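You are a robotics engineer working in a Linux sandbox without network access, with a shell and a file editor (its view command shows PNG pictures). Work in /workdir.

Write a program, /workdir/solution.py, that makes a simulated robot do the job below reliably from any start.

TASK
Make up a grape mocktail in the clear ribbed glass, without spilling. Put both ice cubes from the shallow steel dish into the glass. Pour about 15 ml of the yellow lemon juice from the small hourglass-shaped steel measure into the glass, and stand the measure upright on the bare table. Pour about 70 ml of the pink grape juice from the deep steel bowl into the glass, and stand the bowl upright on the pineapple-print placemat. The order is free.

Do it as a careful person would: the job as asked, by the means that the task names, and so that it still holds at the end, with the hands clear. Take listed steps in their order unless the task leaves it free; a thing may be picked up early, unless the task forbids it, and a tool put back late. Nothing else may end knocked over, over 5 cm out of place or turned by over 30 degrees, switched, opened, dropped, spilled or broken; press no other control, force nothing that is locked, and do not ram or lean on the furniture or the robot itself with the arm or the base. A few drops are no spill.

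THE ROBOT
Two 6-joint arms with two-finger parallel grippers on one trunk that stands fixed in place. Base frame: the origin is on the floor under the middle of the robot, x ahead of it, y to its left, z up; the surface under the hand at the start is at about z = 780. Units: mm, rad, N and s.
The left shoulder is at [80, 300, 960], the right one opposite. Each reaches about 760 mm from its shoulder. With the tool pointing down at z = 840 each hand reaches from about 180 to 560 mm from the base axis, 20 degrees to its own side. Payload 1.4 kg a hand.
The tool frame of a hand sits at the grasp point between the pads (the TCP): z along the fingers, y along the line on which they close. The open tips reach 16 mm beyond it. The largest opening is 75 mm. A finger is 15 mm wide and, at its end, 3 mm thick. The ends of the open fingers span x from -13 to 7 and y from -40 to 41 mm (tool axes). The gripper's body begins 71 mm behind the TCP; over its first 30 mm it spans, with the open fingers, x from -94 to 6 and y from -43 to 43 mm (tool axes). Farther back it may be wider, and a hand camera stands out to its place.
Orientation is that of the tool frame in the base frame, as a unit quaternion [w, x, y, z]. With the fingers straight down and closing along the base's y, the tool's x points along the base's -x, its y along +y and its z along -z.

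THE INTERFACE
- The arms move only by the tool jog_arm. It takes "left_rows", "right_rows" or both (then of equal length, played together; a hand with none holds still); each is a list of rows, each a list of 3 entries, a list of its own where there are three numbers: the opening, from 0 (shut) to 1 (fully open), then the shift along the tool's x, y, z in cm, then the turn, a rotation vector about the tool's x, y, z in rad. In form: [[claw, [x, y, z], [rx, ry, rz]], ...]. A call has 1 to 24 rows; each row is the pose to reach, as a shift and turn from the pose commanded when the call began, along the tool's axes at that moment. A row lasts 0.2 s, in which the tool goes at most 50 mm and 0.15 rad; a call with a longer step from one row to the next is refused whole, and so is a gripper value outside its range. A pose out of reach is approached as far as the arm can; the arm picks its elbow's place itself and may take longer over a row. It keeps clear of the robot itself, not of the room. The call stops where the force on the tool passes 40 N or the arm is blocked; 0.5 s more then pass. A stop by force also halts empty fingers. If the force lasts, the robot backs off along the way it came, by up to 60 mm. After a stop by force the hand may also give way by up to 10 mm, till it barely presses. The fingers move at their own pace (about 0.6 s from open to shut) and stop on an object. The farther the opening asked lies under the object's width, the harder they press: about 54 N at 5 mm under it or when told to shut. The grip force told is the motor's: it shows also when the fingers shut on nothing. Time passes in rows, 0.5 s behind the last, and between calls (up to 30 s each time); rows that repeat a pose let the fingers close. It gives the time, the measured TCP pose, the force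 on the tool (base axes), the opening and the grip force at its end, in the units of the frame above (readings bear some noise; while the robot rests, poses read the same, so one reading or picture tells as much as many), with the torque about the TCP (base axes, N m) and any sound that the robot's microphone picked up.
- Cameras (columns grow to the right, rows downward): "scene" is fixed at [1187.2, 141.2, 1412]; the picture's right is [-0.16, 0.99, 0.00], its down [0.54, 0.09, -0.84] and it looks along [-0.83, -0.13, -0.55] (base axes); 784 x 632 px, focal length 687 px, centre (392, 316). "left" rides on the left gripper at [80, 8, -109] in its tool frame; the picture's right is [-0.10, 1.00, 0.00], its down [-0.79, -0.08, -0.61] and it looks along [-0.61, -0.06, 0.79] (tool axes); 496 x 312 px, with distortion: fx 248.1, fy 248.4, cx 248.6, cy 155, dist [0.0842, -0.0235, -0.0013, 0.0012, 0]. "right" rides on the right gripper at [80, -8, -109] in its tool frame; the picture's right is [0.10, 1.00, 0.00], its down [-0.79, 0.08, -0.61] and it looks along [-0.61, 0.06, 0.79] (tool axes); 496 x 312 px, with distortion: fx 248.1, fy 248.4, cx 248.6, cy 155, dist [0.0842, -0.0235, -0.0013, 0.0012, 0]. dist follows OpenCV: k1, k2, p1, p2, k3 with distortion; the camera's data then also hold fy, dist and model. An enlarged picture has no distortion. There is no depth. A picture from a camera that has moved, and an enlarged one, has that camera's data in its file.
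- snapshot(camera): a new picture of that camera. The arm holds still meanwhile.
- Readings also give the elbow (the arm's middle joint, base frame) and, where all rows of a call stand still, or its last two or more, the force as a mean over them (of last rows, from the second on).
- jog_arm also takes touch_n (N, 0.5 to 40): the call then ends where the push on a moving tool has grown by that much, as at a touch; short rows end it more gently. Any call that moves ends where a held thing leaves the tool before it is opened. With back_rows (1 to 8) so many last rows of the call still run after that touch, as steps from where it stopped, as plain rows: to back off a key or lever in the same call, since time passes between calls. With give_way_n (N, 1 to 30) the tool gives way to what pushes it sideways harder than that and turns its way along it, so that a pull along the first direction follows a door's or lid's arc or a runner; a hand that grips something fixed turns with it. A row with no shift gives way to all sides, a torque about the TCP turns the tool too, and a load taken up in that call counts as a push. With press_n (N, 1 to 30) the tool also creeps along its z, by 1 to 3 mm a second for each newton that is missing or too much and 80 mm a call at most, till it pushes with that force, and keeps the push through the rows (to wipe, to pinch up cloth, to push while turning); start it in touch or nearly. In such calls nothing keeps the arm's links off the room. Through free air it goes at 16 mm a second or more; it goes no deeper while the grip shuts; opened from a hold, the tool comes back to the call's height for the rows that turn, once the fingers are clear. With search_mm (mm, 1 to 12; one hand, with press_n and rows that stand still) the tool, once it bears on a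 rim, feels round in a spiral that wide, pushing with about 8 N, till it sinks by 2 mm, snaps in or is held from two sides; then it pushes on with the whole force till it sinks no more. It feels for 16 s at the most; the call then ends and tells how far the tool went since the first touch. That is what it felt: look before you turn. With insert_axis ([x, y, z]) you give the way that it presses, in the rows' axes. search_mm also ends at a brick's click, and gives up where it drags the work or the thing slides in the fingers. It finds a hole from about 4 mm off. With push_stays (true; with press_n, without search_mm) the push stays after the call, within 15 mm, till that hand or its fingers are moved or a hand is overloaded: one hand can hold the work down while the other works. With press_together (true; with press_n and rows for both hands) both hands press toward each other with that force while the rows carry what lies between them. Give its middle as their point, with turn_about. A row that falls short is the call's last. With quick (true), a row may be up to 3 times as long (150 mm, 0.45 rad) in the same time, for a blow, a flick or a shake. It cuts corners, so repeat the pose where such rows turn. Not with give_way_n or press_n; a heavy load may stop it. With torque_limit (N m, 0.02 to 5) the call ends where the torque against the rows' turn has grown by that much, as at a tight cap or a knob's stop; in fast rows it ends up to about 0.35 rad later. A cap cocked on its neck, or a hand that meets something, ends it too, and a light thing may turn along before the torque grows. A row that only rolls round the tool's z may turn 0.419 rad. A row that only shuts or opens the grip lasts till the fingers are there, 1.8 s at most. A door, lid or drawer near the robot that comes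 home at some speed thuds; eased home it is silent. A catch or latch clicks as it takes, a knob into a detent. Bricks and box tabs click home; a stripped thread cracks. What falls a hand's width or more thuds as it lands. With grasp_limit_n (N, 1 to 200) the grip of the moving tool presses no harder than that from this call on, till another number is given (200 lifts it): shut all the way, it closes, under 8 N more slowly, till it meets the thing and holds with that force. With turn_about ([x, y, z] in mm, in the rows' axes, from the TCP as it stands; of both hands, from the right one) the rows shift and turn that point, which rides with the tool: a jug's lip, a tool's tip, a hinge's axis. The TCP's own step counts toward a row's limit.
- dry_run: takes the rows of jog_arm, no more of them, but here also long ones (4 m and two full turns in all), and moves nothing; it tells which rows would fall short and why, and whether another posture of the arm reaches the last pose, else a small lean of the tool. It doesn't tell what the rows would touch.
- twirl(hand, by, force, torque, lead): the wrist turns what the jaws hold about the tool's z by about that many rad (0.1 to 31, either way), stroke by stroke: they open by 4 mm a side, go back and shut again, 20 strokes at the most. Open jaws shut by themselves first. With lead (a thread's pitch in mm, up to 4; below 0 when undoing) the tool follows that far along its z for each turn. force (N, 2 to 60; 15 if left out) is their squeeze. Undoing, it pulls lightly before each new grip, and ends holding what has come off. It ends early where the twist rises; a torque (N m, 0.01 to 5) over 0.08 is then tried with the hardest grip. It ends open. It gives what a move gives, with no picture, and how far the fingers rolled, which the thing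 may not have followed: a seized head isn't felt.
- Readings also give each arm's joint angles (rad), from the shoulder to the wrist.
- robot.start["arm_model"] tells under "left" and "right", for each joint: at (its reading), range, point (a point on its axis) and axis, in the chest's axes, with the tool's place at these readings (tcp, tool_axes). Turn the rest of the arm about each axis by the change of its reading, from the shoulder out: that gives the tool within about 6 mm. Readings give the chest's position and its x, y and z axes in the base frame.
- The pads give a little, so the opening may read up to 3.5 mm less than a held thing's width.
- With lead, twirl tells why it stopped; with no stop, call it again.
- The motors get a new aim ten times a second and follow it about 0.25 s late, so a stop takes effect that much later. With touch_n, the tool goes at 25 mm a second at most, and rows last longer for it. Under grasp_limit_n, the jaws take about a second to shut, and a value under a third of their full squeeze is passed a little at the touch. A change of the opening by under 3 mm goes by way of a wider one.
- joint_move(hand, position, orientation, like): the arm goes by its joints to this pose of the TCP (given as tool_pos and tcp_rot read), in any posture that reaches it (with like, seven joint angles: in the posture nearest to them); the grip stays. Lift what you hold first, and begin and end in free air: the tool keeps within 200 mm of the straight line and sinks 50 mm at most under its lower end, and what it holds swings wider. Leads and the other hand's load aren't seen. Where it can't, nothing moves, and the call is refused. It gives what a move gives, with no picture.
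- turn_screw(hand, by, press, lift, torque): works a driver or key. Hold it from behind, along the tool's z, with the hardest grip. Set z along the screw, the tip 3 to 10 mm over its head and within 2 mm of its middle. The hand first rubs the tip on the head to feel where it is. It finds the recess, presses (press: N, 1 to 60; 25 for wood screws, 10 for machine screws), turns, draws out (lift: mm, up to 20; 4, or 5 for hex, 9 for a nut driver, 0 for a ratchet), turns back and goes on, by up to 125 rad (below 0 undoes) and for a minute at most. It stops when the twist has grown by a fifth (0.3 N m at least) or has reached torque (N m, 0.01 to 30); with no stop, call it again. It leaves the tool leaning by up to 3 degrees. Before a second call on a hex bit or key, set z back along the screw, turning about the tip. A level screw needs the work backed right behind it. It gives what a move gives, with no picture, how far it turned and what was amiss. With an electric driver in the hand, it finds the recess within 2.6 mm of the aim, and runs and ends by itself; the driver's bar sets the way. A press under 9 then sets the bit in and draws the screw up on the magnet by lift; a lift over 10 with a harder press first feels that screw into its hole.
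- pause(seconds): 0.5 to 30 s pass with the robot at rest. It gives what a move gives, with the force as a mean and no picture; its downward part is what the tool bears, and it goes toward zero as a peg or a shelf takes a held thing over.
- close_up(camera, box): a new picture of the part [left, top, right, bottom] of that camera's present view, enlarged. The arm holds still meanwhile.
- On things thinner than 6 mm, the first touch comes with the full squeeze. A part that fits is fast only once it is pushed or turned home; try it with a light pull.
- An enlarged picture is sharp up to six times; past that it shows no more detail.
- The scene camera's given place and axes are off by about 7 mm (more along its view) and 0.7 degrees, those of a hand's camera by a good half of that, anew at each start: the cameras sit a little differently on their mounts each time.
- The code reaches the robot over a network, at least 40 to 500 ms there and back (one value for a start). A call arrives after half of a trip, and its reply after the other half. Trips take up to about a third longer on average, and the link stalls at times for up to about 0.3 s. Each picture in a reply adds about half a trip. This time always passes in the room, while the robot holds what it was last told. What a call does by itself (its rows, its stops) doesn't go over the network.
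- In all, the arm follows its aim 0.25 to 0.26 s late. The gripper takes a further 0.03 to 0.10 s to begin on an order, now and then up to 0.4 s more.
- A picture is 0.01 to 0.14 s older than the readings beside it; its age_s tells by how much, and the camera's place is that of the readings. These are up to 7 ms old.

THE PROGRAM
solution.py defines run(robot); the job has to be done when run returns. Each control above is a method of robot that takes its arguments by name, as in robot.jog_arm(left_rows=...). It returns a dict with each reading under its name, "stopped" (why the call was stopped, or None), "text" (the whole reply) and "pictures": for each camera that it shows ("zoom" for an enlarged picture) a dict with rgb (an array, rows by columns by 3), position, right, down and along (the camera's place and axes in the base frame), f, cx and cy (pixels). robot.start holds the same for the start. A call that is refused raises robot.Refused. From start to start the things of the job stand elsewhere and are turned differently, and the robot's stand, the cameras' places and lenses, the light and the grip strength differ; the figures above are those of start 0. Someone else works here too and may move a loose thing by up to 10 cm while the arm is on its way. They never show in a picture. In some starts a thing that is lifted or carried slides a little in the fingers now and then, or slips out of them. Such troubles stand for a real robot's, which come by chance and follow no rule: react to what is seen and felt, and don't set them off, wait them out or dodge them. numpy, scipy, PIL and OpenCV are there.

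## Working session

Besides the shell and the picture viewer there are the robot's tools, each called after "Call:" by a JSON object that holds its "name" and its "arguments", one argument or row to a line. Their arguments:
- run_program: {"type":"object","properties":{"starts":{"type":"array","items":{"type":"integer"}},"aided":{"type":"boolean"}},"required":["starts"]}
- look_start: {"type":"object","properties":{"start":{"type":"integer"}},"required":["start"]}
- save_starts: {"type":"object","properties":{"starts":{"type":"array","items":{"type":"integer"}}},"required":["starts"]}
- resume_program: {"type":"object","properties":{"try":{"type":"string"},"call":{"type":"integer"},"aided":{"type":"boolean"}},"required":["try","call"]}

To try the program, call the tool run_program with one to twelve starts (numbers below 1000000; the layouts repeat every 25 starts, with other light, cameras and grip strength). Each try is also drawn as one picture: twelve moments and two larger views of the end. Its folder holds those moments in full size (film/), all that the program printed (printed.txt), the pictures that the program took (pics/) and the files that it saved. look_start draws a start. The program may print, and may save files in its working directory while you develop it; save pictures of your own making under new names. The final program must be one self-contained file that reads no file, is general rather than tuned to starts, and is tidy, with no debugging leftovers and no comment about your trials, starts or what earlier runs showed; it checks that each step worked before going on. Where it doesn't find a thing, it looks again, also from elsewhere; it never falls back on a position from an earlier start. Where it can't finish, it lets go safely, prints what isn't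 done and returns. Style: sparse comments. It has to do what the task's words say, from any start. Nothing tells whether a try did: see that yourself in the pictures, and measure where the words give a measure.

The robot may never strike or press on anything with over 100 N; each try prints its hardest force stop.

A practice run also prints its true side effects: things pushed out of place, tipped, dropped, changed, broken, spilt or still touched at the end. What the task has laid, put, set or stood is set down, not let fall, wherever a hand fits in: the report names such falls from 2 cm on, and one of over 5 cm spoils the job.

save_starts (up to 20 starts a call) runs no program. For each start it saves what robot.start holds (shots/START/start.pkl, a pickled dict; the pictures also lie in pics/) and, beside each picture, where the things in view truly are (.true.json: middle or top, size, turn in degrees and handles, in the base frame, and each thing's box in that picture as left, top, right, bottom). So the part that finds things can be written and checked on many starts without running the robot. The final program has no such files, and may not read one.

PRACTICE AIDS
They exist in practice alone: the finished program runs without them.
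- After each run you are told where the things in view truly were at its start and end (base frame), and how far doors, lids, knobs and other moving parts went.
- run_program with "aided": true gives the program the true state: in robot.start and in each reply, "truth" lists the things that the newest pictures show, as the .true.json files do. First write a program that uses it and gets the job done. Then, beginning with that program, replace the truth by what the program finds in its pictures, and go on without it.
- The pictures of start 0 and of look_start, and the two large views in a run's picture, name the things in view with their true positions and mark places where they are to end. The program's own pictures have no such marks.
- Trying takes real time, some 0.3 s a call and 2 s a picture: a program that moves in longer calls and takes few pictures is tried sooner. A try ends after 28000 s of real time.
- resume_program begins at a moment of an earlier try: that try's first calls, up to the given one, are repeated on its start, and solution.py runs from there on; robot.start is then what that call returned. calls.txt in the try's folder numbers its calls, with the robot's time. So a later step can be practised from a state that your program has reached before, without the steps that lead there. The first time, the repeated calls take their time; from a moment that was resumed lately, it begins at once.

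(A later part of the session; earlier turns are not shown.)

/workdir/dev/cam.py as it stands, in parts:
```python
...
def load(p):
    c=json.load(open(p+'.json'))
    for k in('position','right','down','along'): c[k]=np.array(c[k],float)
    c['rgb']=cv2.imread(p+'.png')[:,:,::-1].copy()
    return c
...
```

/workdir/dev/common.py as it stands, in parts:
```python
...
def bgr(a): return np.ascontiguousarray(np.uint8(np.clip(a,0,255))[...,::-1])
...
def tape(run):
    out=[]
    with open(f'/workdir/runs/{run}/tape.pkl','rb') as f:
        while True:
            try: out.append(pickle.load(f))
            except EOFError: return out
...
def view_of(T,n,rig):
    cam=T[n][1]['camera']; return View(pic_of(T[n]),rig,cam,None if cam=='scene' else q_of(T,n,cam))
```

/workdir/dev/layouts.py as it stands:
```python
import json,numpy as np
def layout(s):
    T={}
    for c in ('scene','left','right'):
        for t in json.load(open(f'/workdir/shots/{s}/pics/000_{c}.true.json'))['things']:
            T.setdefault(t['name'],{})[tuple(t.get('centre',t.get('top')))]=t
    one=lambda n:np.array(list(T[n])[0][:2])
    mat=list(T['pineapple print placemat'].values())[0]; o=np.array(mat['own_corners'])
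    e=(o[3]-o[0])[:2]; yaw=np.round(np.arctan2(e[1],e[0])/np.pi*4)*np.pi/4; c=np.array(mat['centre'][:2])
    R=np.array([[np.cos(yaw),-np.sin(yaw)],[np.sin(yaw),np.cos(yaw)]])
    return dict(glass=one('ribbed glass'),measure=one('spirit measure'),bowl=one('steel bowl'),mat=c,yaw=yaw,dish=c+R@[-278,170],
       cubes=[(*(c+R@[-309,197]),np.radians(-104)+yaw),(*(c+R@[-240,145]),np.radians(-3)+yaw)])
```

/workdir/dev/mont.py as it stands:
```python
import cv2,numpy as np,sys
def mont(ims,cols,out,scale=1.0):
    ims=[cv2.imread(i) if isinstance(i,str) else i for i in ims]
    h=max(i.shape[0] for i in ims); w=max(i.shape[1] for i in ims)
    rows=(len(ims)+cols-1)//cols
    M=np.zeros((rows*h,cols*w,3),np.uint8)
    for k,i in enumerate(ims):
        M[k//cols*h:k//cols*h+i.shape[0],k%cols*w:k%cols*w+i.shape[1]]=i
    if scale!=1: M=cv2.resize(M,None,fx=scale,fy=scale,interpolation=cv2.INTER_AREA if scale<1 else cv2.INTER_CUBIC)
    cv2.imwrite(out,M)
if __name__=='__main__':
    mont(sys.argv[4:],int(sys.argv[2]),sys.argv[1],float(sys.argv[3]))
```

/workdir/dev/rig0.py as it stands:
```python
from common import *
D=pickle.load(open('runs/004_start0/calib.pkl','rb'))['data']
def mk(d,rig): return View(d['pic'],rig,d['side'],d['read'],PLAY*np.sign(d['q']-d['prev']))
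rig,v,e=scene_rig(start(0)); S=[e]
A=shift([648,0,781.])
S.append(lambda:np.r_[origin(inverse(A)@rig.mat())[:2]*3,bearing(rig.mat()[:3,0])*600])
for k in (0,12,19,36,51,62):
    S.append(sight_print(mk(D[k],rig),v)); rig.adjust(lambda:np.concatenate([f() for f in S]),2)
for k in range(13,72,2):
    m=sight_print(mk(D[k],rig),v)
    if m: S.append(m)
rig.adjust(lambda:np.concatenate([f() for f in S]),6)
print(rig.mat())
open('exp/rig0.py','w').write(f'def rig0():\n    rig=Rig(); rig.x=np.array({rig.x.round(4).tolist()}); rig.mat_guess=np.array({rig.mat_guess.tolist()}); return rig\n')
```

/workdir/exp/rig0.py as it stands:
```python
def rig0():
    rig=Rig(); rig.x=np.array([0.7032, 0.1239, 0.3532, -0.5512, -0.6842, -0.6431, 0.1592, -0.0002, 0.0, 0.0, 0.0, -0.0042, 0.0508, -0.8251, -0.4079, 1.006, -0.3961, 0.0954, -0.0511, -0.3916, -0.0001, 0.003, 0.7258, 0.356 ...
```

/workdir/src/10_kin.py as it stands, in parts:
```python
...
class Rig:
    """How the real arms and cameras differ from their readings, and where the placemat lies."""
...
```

Call:
{"name": "run_program", "arguments": {
  "starts": [2,13,15,16],
  "aided": true
}}

```text
start 2: the program ran to its end; ended at 103 s after 49 calls; force stops 0; side effects: none; picture: runs/014_start2/film.png
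truly, at the start (base frame, mm): ice cube middle [389.0, 147.0, 792.0], turned -104.0 degrees; ribbed glass middle [395.0, -97.0, 838.0], turned 144.0 degrees; ice cube middle [458.0, 95.0, 792.0], turned -3.0 degrees; spirit measure middle [375.0, -303.0, 824.0], turned 62.0 degrees; dark wooden table top [720.0, -50.0, 780.0], turned -90.0 degrees; steel bowl middle [736.0, -25.0, 812.0], turned -121.0 degrees; pineapple print placemat middle [698.0, -50.0, 781.0], its own corners [[518.0, 210.0, 781.0], [518.0, -310.0, 781.0], [878.0, -310.0, 781.0], [878.0, 210.0, 781.0]], 100% lying open; black grape middle [560.0, 341.0, 791.0], turned 67.0 degrees; black grape middle [565.0, 314.0, 790.0], turned -174.0 degrees; black grape middle [574.0, 290.0, 791.0], turned -83.0 degrees; ice dish middle [420.0, 120.0, 798.0], turned -90.0 degrees; black grape middle [578.0, 357.0, 790.0], turned 144.0 degrees; black grape middle [606.0, 286.0, 791.0], turned 39.0 degrees; black grape middle [607.0, 319.0, 791.0], turned 119.0 degrees; black grape middle [605.0, 345.0, 790.0], turned -19.0 degrees; grape dish middle [610.0, 325.0, 798.0], turned -90.0 degrees
truly, at the end (base frame, mm): ice cube middle [389.0, 147.0, 792.0], turned -104.0 degrees; ribbed glass middle [395.0, -97.0, 838.0], turned 144.0 degrees; ice cube middle [458.0, 95.0, 792.0], turned -3.0 degrees; spirit measure middle [375.0, -303.0, 824.0], turned 62.0 degrees; dark wooden table top [720.0, -50.0, 780.0], turned -90.0 degrees; steel bowl middle [736.0, -25.0, 812.0], turned -121.0 degrees; pineapple print placemat middle [698.0, -50.0, 781.0], its own corners [[518.0, 210.0, 781.0], [518.0, -310.0, 781.0], [878.0, -310.0, 781.0], [878.0, 210.0, 781.0]], 100% lying open; bar spoon middle [915.0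, -210.0, 784.0], turned -90.0 degrees; wooden muddler middle [852.0, -428.0, 796.0], turned -86.0 degrees; ice dish middle [420.0, 120.0, 798.0], turned -90.0 degrees; black grape middle [560.0, 341.0, 791.0], turned 67.0 degrees; shaker top middle [960.0, 75.0, 958.0], turned -90.0 degrees; black grape middle [565.0, 314.0, 790.0], turned -174.0 degrees; black grape middle [578.0, 357.0, 790.0], turned 144.0 degrees; black grape middle [574.0, 290.0, 791.0], turned -83.0 degrees; black grape middle [600.0, 372.0, 790.0], turned 12.0 degrees
truly, parts that move: kitchen scale tare button slides from 0 (shut) to 2 (open) mm: -0 at the start, -0 to -0 on the way, -0 at the end
calibrated 30 74.4 85.79291892051697 1797983087.212857
ice dish [-6.334  0.318  0.   ] [0.83 0.82 0.39 0.67] [32, 34, 37, 39]
glass [-6.374  1.341  0.   ] [0.67 0.81] [40, 43]
measure [-6.622  0.653  0.   ] [0.83 0.8 ] [44, 46]
bowl [-5.988  0.434  0.   ] [0.79 0.62] [47, 49]
end 102.1 120.17411160469055

start 13: the program ran to its end; ended at 92 s after 48 calls; force stops 0; side effects: none; picture: runs/014_start13/film.png
truly, at the start (base frame, mm): ice cube middle [661.0, 253.0, 792.0], turned -149.0 degrees; ribbed glass middle [514.0, 117.0, 838.0], turned 79.0 degrees; ice cube middle [674.0, 168.0, 792.0], turned -48.0 degrees; spirit measure middle [443.0, -35.0, 824.0], turned 109.0 degrees; dark wooden table top [757.0, -120.0, 780.0], turned -135.0 degrees; steel bowl middle [631.0, -123.0, 812.0], turned 56.0 degrees; pineapple print placemat middle [741.0, -105.0, 781.0], its own corners [[798.0, 206.0, 781.0], [430.0, -161.0, 781.0], [684.0, -416.0, 781.0], [1052.0, -48.0, 781.0]], 100% lying open; lemon half middle [329.0, -470.0, 814.0], turned -85.0 degrees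; lemon half middle [244.0, -477.0, 811.0], turned -35.0 degrees; right table drawer middle [351.0, -153.0, 679.0], slid to 0.0 (shut 0.0, open 320.0); wooden board middle [247.0, -502.0, 788.0], turned -135.0 degrees; wooden muddler middle [583.0, -481.0, 796.0], turned -131.0 degrees; ice dish middle [665.0, 212.0, 798.0], turned -135.0 degrees; bar spoon middle [781.0, -371.0, 784.0], turned -135.0 degrees; left table drawer middle [790.0, 285.0, 679.0], slid to 0.0 (shut 0.0, open 320.0)
truly, at the end (base frame, mm): ice cube middle [661.0, 253.0, 792.0], turned -149.0 degrees; ribbed glass middle [514.0, 117.0, 838.0], turned 79.0 degrees; ice cube middle [674.0, 168.0, 792.0], turned -48.0 degrees; spirit measure middle [443.0, -35.0, 824.0], turned 109.0 degrees; dark wooden table top [757.0, -120.0, 780.0], turned -135.0 degrees; steel bowl middle [631.0, -123.0, 812.0], turned 56.0 degrees; pineapple print placemat middle [741.0, -105.0, 781.0], its own corners [[798.0, 206.0, 781.0], [430.0, -161.0, 781.0], [684.0, -416.0, 781.0], [1052.0, -48.0, 781.0]], 100% lying open; lemon half middle [269.0, -403.0, 813.0], turned -135.0 degrees; lemon half middle [329.0, -470.0, 814.0], turned -85.0 degrees; wooden muddler middle [583.0, -481.0, 796.0], turned -131.0 degrees; lemon half middle [244.0, -477.0, 811.0], turned -35.0 degrees; wooden board middle [247.0, -502.0, 788.0], turned -135.0 degrees; bar spoon middle [781.0, -371.0, 784.0], turned -135.0 degrees
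truly, parts that move: right table drawer slides from 0 (shut) to 320 (open) mm: 0 at the start, 0 to 0 on the way, 0 at the end; left table drawer slides from 0 (shut) to 320 (open) mm: 0 at the start, 0 to 0 on the way, 0 at the end
calibrated 30 72.1 87.22449588775635 1797983086.7973957
ice dish [-11.565   3.718   0.   ] [0.74 0.7  0.6  0.47] [32, 34, 36, 38]
glass [-10.608   2.707   0.   ] [0.72 0.83] [39, 41]
measure [-10.479   2.412   0.   ] [0.85 0.89] [42, 45]
bowl [-10.808   3.185   0.   ] [0.81 0.72] [46, 48]
end 91.6 115.47165942192078

start 15: the program ran to its end; ended at 106 s after 50 calls; force stops 0; side effects: none; picture: runs/014_start15/film.png
truly, at the start (base frame, mm): ice cube middle [389.0, 247.0, 792.0], turned -104.0 degrees; ribbed glass middle [410.0, 61.0, 838.0], turned -2.0 degrees; ice cube middle [458.0, 195.0, 792.0], turned -3.0 degrees; spirit measure middle [328.0, -111.0, 824.0], turned 32.0 degrees; dark wooden table top [720.0, 50.0, 780.0], turned -90.0 degrees; steel bowl middle [622.0, -80.0, 812.0], turned 149.0 degrees; pineapple print placemat middle [698.0, 50.0, 781.0], its own corners [[518.0, 310.0, 781.0], [518.0, -210.0, 781.0], [878.0, -210.0, 781.0], [878.0, 310.0, 781.0]], 100% lying open; ice dish middle [420.0, 220.0, 798.0], turned -90.0 degrees; left table drawer middle [457.0, 360.0, 679.0], slid to 0.0 (shut 0.0, open 320.0); black grape middle [606.0, 386.0, 791.0], turned 39.0 degrees; black grape middle [607.0, 419.0, 791.0], turned 119.0 degrees; grape dish middle [610.0, 425.0, 798.0], turned -90.0 degrees; black grape middle [605.0, 445.0, 790.0], turned -19.0 degrees; lemon half middle [575.0, -495.0, 813.0], turned -90.0 degrees; black grape middle [644.0, 381.0, 791.0],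 turned -145.0 degrees; black grape middle [636.0, 403.0, 790.0], turned -62.0 degrees
truly, at the end (base frame, mm): ice cube middle [389.0, 247.0, 792.0], turned -104.0 degrees; ribbed glass middle [410.0, 61.0, 838.0], turned -2.0 degrees; spirit measure middle [328.0, -111.0, 824.0], turned 32.0 degrees; dark wooden table top [720.0, 50.0, 780.0], turned -90.0 degrees; steel bowl middle [622.0, -80.0, 812.0], turned 149.0 degrees; pineapple print placemat middle [698.0, 50.0, 781.0], its own corners [[518.0, 310.0, 781.0], [518.0, -210.0, 781.0], [878.0, -210.0, 781.0], [878.0, 310.0, 781.0]], 100% lying open; ice dish middle [420.0, 220.0, 798.0], turned -90.0 degrees; black grape middle [560.0, 441.0, 791.0], turned 67.0 degrees; black grape middle [565.0, 414.0, 790.0], turned -174.0 degrees; black grape middle [578.0, 457.0, 790.0], turned 144.0 degrees; left table drawer middle [457.0, 360.0, 679.0], slid to 0.0 (shut 0.0, open 320.0); black grape middle [606.0, 386.0, 791.0], turned 39.0 degrees
truly, parts that move: left table drawer slides from 0 (shut) to 320 (open) mm: 0 at the start, 0 to 0 on the way, 0 at the end
calibrated 30 75.8 87.5357768535614 1797983086.781188
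ice dish [-0.814  2.488  0.   ] [0.82 0.76 0.52 0.46] [32, 35, 37, 39]
glass [-1.315  1.732  0.   ] [0.72 0.7 ] [40, 42]
measure [-2.112  2.266  0.   ] [0.89 0.1 ] [43, 47]
bowl [-1.318  2.362  0.   ] [0.92 0.26] [48, 50]
end 105.2 122.2513542175293

start 16: the program ran to its end; ended at 103 s after 48 calls; force stops 0; side effects: none; picture: runs/014_start16/film.png
truly, at the start (base frame, mm): ice cube middle [379.0, -101.0, 792.0], turned -149.0 degrees; ribbed glass middle [206.0, -234.0, 838.0], turned -88.0 degrees; ice cube middle [391.0, -186.0, 792.0], turned -48.0 degrees; spirit measure middle [16.0, -500.0, 824.0], turned 58.0 degrees; dark wooden table top [474.0, -474.0, 780.0], turned -135.0 degrees; steel bowl middle [595.0, -421.0, 812.0], turned 52.0 degrees; pineapple print placemat middle [458.0, -458.0, 781.0], its own corners [[515.0, -147.0, 781.0], [147.0, -515.0, 781.0], [402.0, -769.0, 781.0], [769.0, -402.0, 781.0]], 100% lying open; ice dish middle [382.0, -141.0, 798.0], turned -135.0 degrees; black grape middle [611.0, -130.0, 791.0], turned -128.0 degrees; black grape middle [631.0, -156.0, 791.0], turned -6.0 degrees; black grape middle [654.0, -185.0, 791.0], turned 170.0 degrees; black grape middle [664.0, -165.0, 790.0], turned -107.0 degrees; black grape middle [655.0, -133.0, 791.0], turned 74.0 degrees; left table drawer middle [507.0, -68.0, 679.0], slid to 0.0 (shut 0.0, open 320.0); grape dish middle [661.0, -131.0, 798.0], turned -135.0 degrees; black grape middle [690.0, -169.0, 790.0], turned 5.0 degrees
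truly, at the end (base frame, mm): ice cube middle [379.0, -101.0, 792.0], turned -149.0 degrees; ribbed glass middle [206.0, -234.0, 838.0], turned -88.0 degrees; ice cube middle [391.0, -186.0, 792.0], turned -48.0 degrees; spirit measure middle [16.0, -500.0, 824.0], turned 58.0 degrees; dark wooden table top [474.0, -474.0, 780.0], turned -135.0 degrees; steel bowl middle [595.0, -421.0, 812.0], turned 52.0 degrees; pineapple print placemat middle [458.0, -458.0, 781.0], its own corners [[515.0, -147.0, 781.0], [147.0, -515.0, 781.0], [402.0, -769.0, 781.0], [769.0, -402.0, 781.0]], 100% lying open; shaker top middle [732.0, -555.0, 958.0], turned -135.0 degrees; cocktail shaker middle [732.0, -555.0, 851.0], turned -135.0 degrees; ice dish middle [382.0, -141.0, 798.0], turned -135.0 degrees; blender speed dial middle [814.0, -376.0, 865.0], turned to 0.0 degrees (shut 0.0, open 120.0); black grape middle [654.0, -185.0, 791.0], turned 170.0 degrees; blender jug middle [862.0, -459.0, 1033.0], turned -135.0 degrees; black grape middle [631.0, -156.0, 791.0], turned -6.0 degrees; blender lid middle [880.0, -441.0, 1142.0], turned -135.0 degrees; black grape middle [664.0, -165.0, 790.0], turned -107.0 degrees
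truly, parts that move: left table drawer slides from 0 (shut) to 320 (open) mm: 0 at the start, 0 to 0 on the way, 0 at the end; blender speed dial turns from 0 (shut) to 120 (open) degrees: 0 at the start, 0 to 0 on the way, 0 at the end
calibrated 31 79.7 94.07436895370483 1797983086.7872045
ice dish [-5.715  1.928  0.   ] [0.65 0.52 0.56 0.53] [33, 35, 37, 39]
glass [-5.651  1.277  0.   ] [0.73 0.71] [40, 42]
measure [-3.587  1.729  0.   ] [0.36 0.86] [43, 45]
bowl [-3.853  3.194  0.   ] [0.81 0.55] [46, 48]
end 102.6 124.94603061676025
```

```bash
cd /workdir && cat >> dev/common.py <<'E'
def survey(run):
    T=tape(run); x,mg,log=pickle.load(open(f'/workdir/runs/{run}/rig.pkl','rb')); rig=Rig(); rig.x=x; rig.mat_guess=mg; out={}
    for name,ns,qs,hs in log:
        out[name]=[]
        for n,q,h in zip(ns,qs,hs):
            v=view_of(T,n,rig); v.q=q; v.hidden=h; out[name].append(v)
    return rig,out,T
def shown(v,W=392):
    im=bgr(v.rgb); c,_=cv2.findContours(v.hidden,cv2.RETR_LIST,cv2.CHAIN_APPROX_SIMPLE); cv2.drawContours(im,c,-1,(0,255,0),2); return im
def sheet(ims,cols,path,W=392,H=316):
    rows=(len(ims)+cols-1)//cols; o=np.zeros((rows*H,cols*W,3),np.uint8)
    for i,im in enumerate(ims):
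        k=min(W/im.shape[1],H/im.shape[0]); m=cv2.resize(im,(int(im.shape[1]*k),int(im.shape[0]*k)),interpolation=cv2.INTER_AREA); o[i//cols*H:i//cols*H+m.shape[0],i%cols*W:i%cols*W+m.shape[1]]=m
    cv2.imwrite(path,o)
E
cat > dev/t13.py <<'E'
from common import *
ims=[];d=[]
for s in (2,13,15,16):
    rig,S,T=survey(f'014_start{s}')
    for k in ('glass','measure','bowl'): ims+=[shown(v) for v in S[k]]
    d+=[shown(v) for v in S['ice dish']]
sheet(ims,6,'view/m.png',260,210); sheet(d,4,'view/m2.png')
E
python3 dev/t13.py
```

```text
(no output)
```

View /workdir/view/m.png

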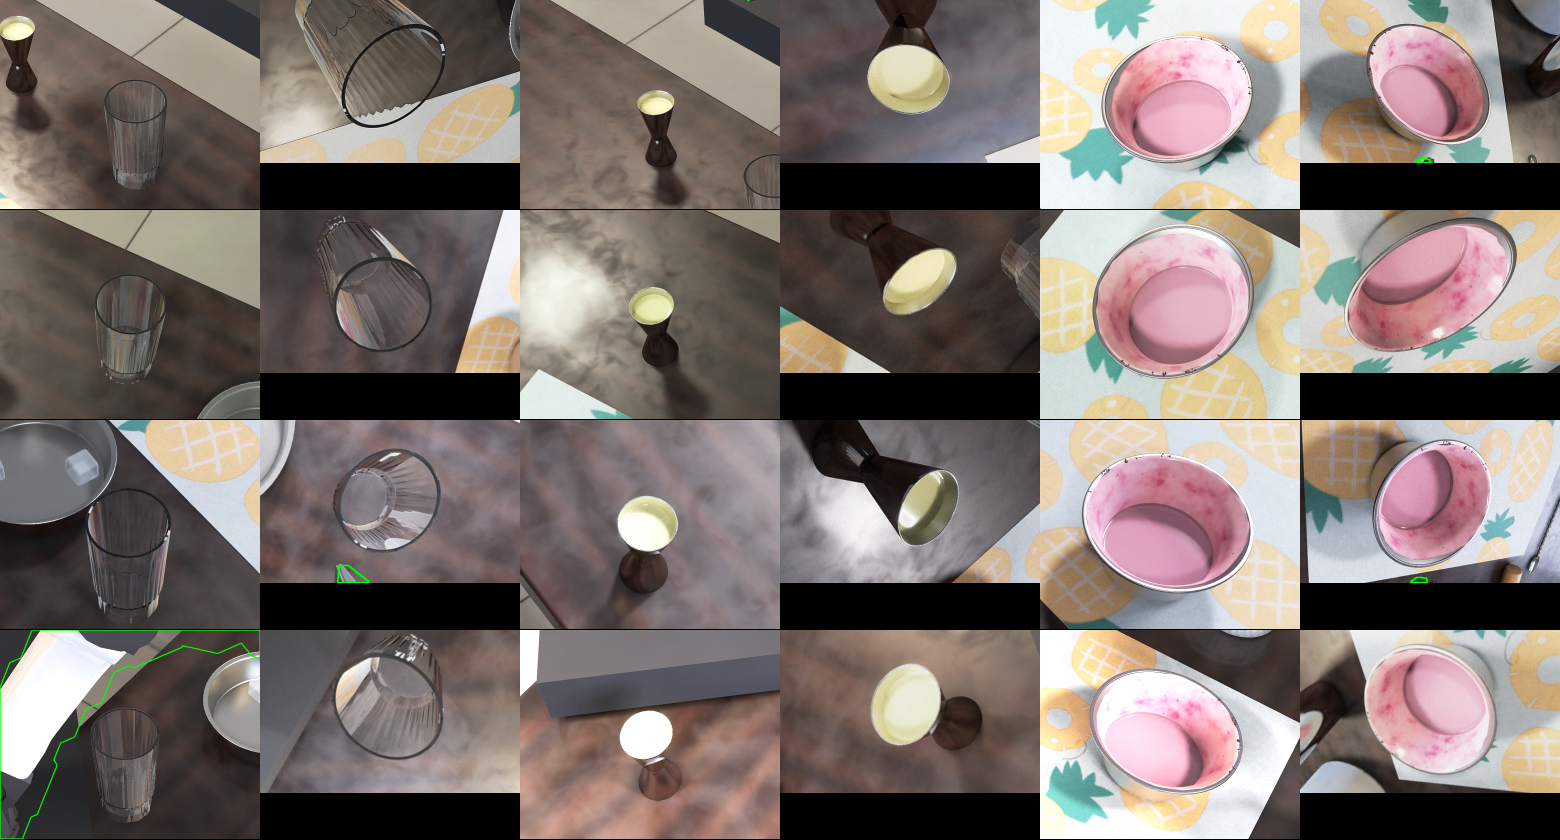

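View /workdir/view/m2.png

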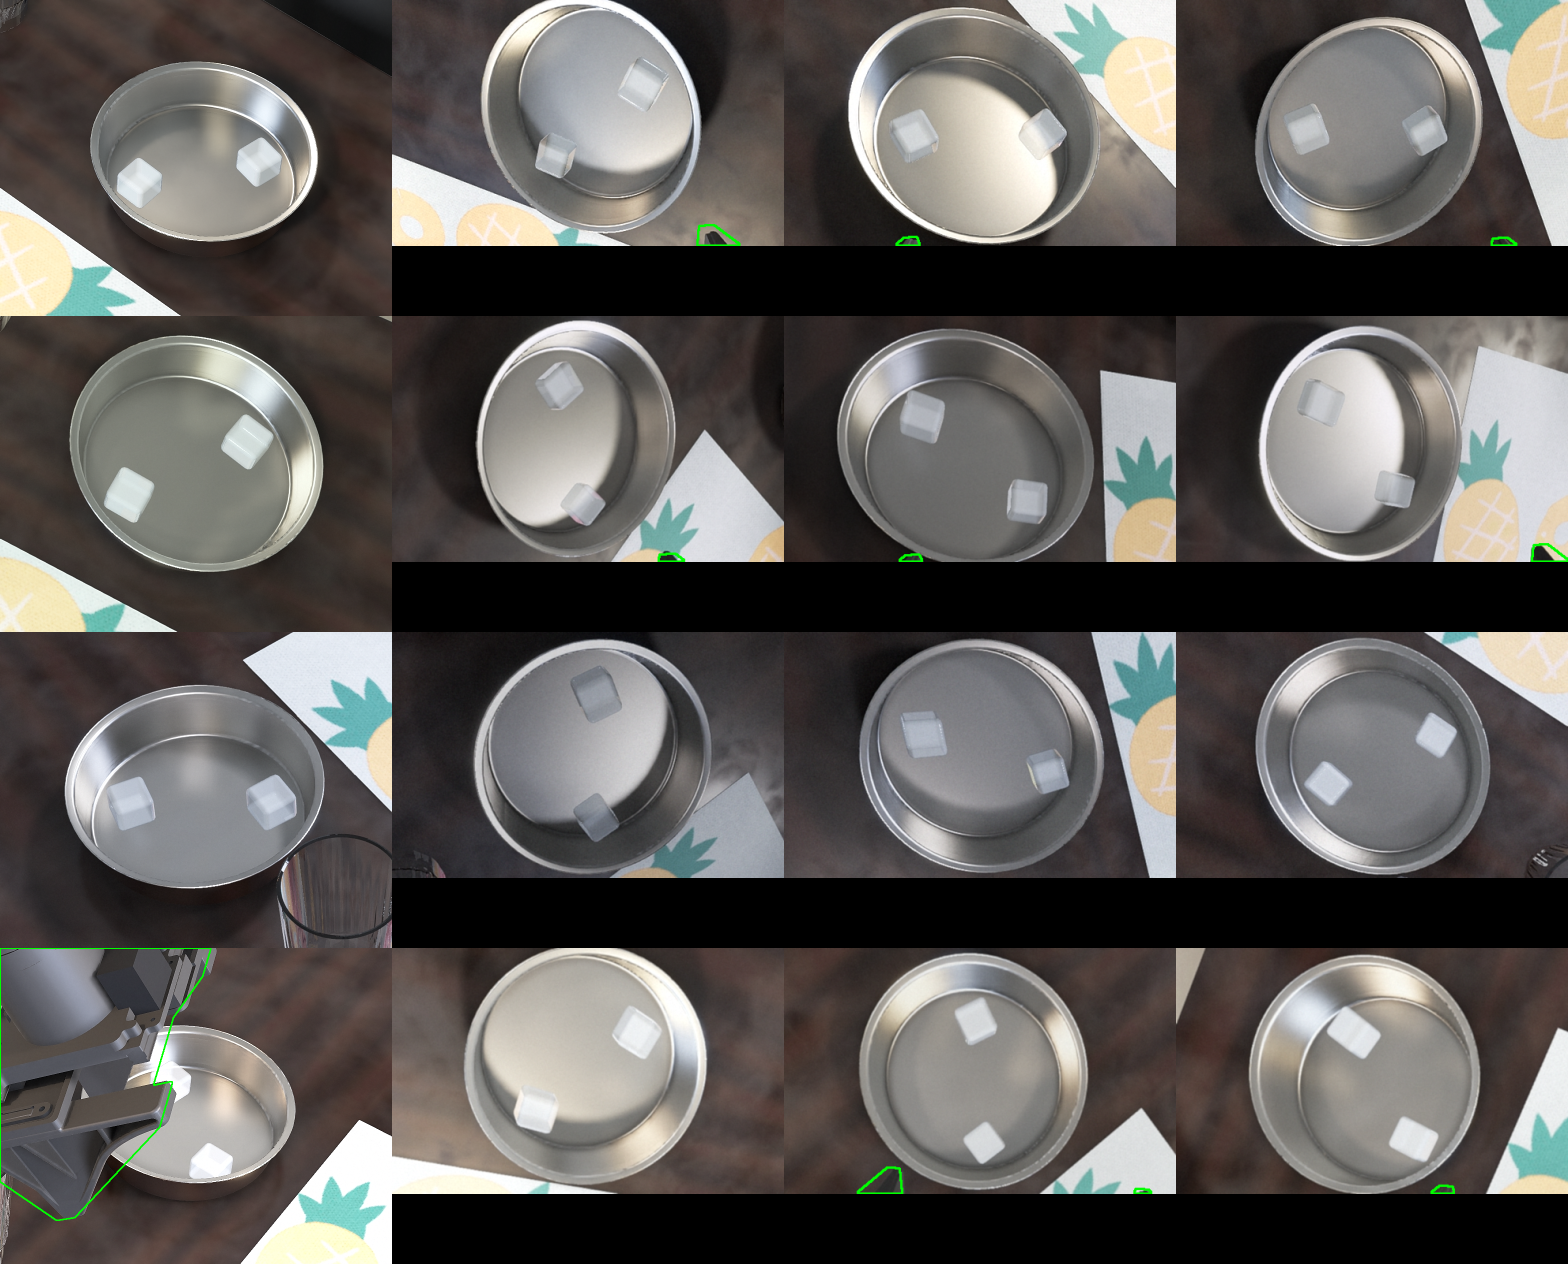

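```bash
cd /workdir && ls . src exp dev runs && wc -l src/*.py && cat src/00_base.py src/05_things.py src/10_kin.py
```

```text
.:
build.sh
dev
exp
pics
runs
shots
solution.py
src
start0
view

dev:
cam.py
common.py
fake.py
feas.py
fitarm.py
geo.py
handpose.py
kin0.py
layouts.py
list.py
mat.png
mattex.py
mont.py
plat.py
rig0.py
shape.py
t1.py
t10.py
t11.py
t12.py
t13.py
t2.py
t3.py
t4.py
t5.py
t6.py
t7.py
t8.py
t9.py
vol.py

exp:
calib.py
e1.py
e2.py
e3.py
e4.py
e5.py
e6.py
e7.py
lab.py
lock
move0.py
rig0.py
shape.py
tape.py

runs:
003_start0
004_start0
005_start0
006_start0
007_start0
008_start0
009_start0
010_start0
011_start0
012_start0
013_start0
014_start13
014_start15
014_start16
014_start2

src:
00_base.py
05_things.py
10_kin.py
20_view.py
30_find.py
40_plan.py
50_arm.py
60_body.py
   92 src/00_base.py
   36 src/05_things.py
  122 src/10_kin.py
  230 src/20_view.py
  129 src/30_find.py
  208 src/40_plan.py
  102 src/50_arm.py
  122 src/60_body.py
 1041 total
"""Grape mocktail: two ice cubes, then lemon juice, then grape juice go into the ribbed glass.

Lengths are in mm, angles in rad, volumes in ml. A pose is a 4x4 matrix in the table's frame,
which is the base frame as corrected by sighting the placemat with all three cameras.
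"""
import cv2
import numpy as np
from scipy.ndimage import map_coordinates, maximum_filter
from scipy.optimize import least_squares
from scipy.spatial.transform import Rotation

DEG = np.pi / 180
X, Y, UP = np.eye(3)
TABLE = 780.0
MAT_TOP = TABLE + 1
MAT_HALF = np.array([180.0, 260.0])
CUBE, CUBE_HEIGHT, DISH_FLOOR = 24.0, 21.0, TABLE + 2


class Trouble(Exception):
    """A step cannot go on as planned."""


# Geometry

def norm(v):
    return np.linalg.norm(v, axis=-1)


def unit(v):
    return v / norm(v)[..., None]


def heading(angle):
    return np.stack([np.cos(angle), np.sin(angle), np.zeros_like(angle)], -1)


def bearing(v):
    return np.arctan2(v[..., 1], v[..., 0])


def wrap(angle, period=2 * np.pi):
    return (angle + period / 2) % period - period / 2


def around(n):
    return np.arange(n) * 2 * np.pi / n


def combinations(*axes):
    return [a.ravel() for a in np.meshgrid(*axes, indexing='ij')]


def shift(v):
    v = np.asarray(v, float)
    T = np.tile(np.eye(4), v.shape[:-1] + (1, 1))
    T[..., :3, 3] = v
    return T


def turn(axis, angle=1.0):
    v = np.asarray(axis, float) * np.asarray(angle, float)[..., None]
    T = np.tile(np.eye(4), v.shape[:-1] + (1, 1))
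    T[..., :3, :3] = Rotation.from_rotvec(v.reshape(-1, 3)).as_matrix().reshape(v.shape + (3,))
    return T


def turn_of(T):
    return Rotation.from_matrix(T[..., :3, :3].reshape(-1, 3, 3)).as_rotvec().reshape(T.shape[:-2] + (3,))


def origin(T):
    return T[..., :3, 3]


def inverse(T):
    return np.linalg.inv(T)


def place(T, points):
    return np.asarray(points, float) @ np.swapaxes(T[..., :3, :3], -1, -2) + (
        T[..., None, :3, 3] if np.ndim(points) > 1 else origin(T))


def lean(T):
    return np.arccos(np.clip(T[..., 2, 2], -1, 1))


def between(a, b, n):
    return a + np.linspace(0, 1, n).reshape((n,) + (1,) * np.ndim(a)) * (b - a)


# The vessels

class Vessel:
    """A round vessel. Its frame sits in the middle of its rim; outline lists (depth under the rim, radius)."""

    def __init__(self, name, outline, bead, wall=np.inf, stands_on=TABLE):
        self.name, self.bead, self.wall = name, bead, wall
        self.depths, self.radii = np.array(outline, float).T
        self.radius, self.height = self.radii[0], self.depths[-1]
        self.top = stands_on + self.height
        self.at = None

    def girth(self, depth):
        return np.interp(depth, self.depths, self.radii)

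    def ring(self, n=72):
        return heading(around(n)) * (self.radius - self.bead) - self.bead * UP

    def skin(self):
        depth, angle = combinations(np.linspace(0, self.height, 6), around(20))
        return heading(angle) * self.girth(depth)[:, None] - depth[:, None] * UP

    def distance(self, points):
        d = points - self.at
        aside = norm(d[..., :2]) - self.girth(-d[..., 2])
        aside = np.maximum(aside, -aside - self.wall)
        return np.where((aside > 0) & (d[..., 2] > 0), np.hypot(aside, d[..., 2]), np.maximum(aside, d[..., 2]))


def make_vessels():
    return (Vessel('glass', [(0, 34), (115, 29)], .9, wall=2.5),
            Vessel('ice dish', [(0, 78), (36, 71)], 1.3, wall=5.5),
            Vessel('measure', [(0, 21.5), (53, 8.6), (88, 19)], .4),
            Vessel('bowl', [(0, 70), (3, 70), (10, 60.5), (20, 55.3), (35, 50.4), (62, 44.5)], 1.3, stands_on=MAT_TOP))


# The arms. Joints: yaw, shoulder, elbow, wrist pitch, wrist swing, roll.

SIDES = {'left': 1.0, 'right': -1.0}
UPPER, FORE, BEND, LINK, HAND, CRANK = 264.0, 252.3, 0.2403, 74.0, 166.4, 44.0
LOW = np.array([-2.58, -1.535, 0.42, -1.535, -1.50, -2.059])
HIGH = np.array([2.58, 2.059, 3.054, 1.535, 1.50, 2.059])
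LINK_MASS = np.array([1.2, 0.85, 0.45, 0.35, 0.6])


def root(side):
    return np.array([60.0, 300.0 * SIDES[side], 960.0])


def chain(side, q):
    """Tool pose, and a point on each joint's axis with that axis, of an ideal arm."""
    out = heading(q[..., 0])
    across = np.cross(UP, out)

    def way(a):
        return np.sin(a)[..., None] * out + np.cos(a)[..., None] * UP

    pitch = q[..., 1] + q[..., 2] + q[..., 3]
    shoulder = root(side) + 20 * out
    elbow = shoulder + UPPER * way(q[..., 1])
    wrist = elbow + FORE * way(q[..., 1] + q[..., 2] - BEND)
    knuckle = wrist + LINK * way(pitch)
    T = (shift(knuckle) @ turn(UP, q[..., 0]) @ turn(Y, pitch) @ turn(X, q[..., 4]) @ turn(UP, q[..., 5])
         @ shift([CRANK, 0, HAND]))
    points = np.stack([shoulder - 20 * out, shoulder, elbow, wrist, knuckle, knuckle], -2)
    axes = np.stack([UP + 0 * out, across, across, across, way(pitch + np.pi / 2), T[..., :3, 2]], -2)
    return T, points, axes


def solve(side, T):
    """Joints of an ideal arm for tool poses; NaN where out of reach."""
    k = place(T, [-CRANK, 0, -HAND]) - root(side)
    yaw = bearing(k)
    M = turn(UP, -yaw) @ T
    pitch = np.arctan2(M[..., 0, 2], M[..., 2, 2]) % (2 * np.pi)
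    r = norm(k[..., :2]) - 20 - LINK * np.sin(pitch)
    z = k[..., 2] - LINK * np.cos(pitch)
    c = (r * r + z * z - UPPER ** 2 - FORE ** 2) / (2 * UPPER * FORE)
    bend = np.arccos(np.where(abs(c) <= 1, c, np.nan))
    lift = np.arctan2(r, z) - np.arctan2(FORE * np.sin(bend), UPPER + FORE * c)
    return np.stack([yaw, lift, bend + BEND, pitch - lift - bend - BEND,
                     -np.arcsin(np.clip(M[..., 1, 2], -1, 1)), np.arctan2(M[..., 1, 0], M[..., 1, 1])], -1)


def leeway(q):
    return np.nan_to_num(np.minimum(q - LOW, HIGH - q).min(-1), nan=-9.0)


def weight_torque(points, axes, where, mass):
    return (np.cross(where[..., None, :] - points, -0.00981 * mass * UP) * axes).sum(-1)


def own_torque(side, q):
    T, P, axes = chain(side, q)
    middles = [(P[..., i, :] + P[..., i + 1, :]) / 2 for i in (1, 2, 3, 4)] + [P[..., 4, :] + 60 * T[..., :3, 2]]
    return sum(weight_torque(P, axes, c, m) * (np.arange(6) <= i + 1)
               for i, (c, m) in enumerate(zip(middles, LINK_MASS)))


def small_move(v):
    return shift(v[..., :3]) @ turn(v[..., 3:])


class Rig:
    """How the real arms and cameras differ from their readings, and where the placemat lies."""

    ARM = {'foot': [3, 3, 3, .15 * DEG, .15 * DEG, .15 * DEG],
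           'zero': np.array([1, 1, 1, 1.5, 2, 2.5]) * DEG,
           'sag': np.array([0, .03, .04, .2, .5, 0]) * DEG,
           'mount': [4, 4, 5, .3 * DEG, .3 * DEG, .3 * DEG]}
    SHARED = {'scene': [6, 6, 10, .5 * DEG, .5 * DEG, .5 * DEG],
              'mat': [50, 50, 0, 0, 0, 5 * DEG],
              'trunk': [1.5 * DEG, 1.5 * DEG, .5 * DEG]}
    SAG = np.array([0, .045, .035, .46, 1.3, 0]) * DEG

    def __init__(self):
        spreads = dict(self.SHARED, **{s + k: v for s in SIDES for k, v in self.ARM.items()})
        ends = np.cumsum([len(v) for v in spreads.values()])
        self.part = {k: slice(e - len(v), e) for (k, v), e in zip(spreads.items(), ends)}
        self.spread = np.concatenate(list(spreads.values()))
        self.x = np.zeros(len(self.spread))
        self.mat_guess = np.eye(4)

    def __getitem__(self, name):
        return self.x[self.part[name]] * self.spread[self.part[name]]

    def mat(self):
        return self.mat_guess @ small_move(self['mat'])

    def stand(self, side):
        foot = root(side) - 110 * UP
        middle = foot * [1, 0, 1]
        return (shift(middle) @ turn(self['trunk']) @ shift(foot - middle) @ small_move(self[side + 'foot'])
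                @ shift(-foot))

    def error(self, side, q):
        return self[side + 'zero'] + (self.SAG + self[side + 'sag']) * own_torque(side, np.nan_to_num(q))

    def tool(self, side, q):
        return self.stand(side) @ chain(side, q + self.error(side, q))[0]

    def joints(self, side, T):
        q = solve(side, inverse(self.stand(side)) @ T)
        return q - self.error(side, q)

    def adjust(self, misses, rounds=3):
        """Robust Gauss-Newton on the misses (in standard deviations), held by the prior spreads."""
        for _ in range(rounds):
            r, columns = misses(), []
            for i in range(len(self.x)):
                self.x[i] += 1e-3
                columns.append((misses() - r) * 1e3 if self.spread[i] else 0 * r)
                self.x[i] -= 1e-3
            J = np.array(columns)
            weighted = J / np.maximum(abs(r) / max(.7, np.percentile(abs(r), 93)), 1) ** 2
            self.x -= np.linalg.solve(weighted @ J.T + np.eye(len(self.x)), weighted @ r + self.x)
```

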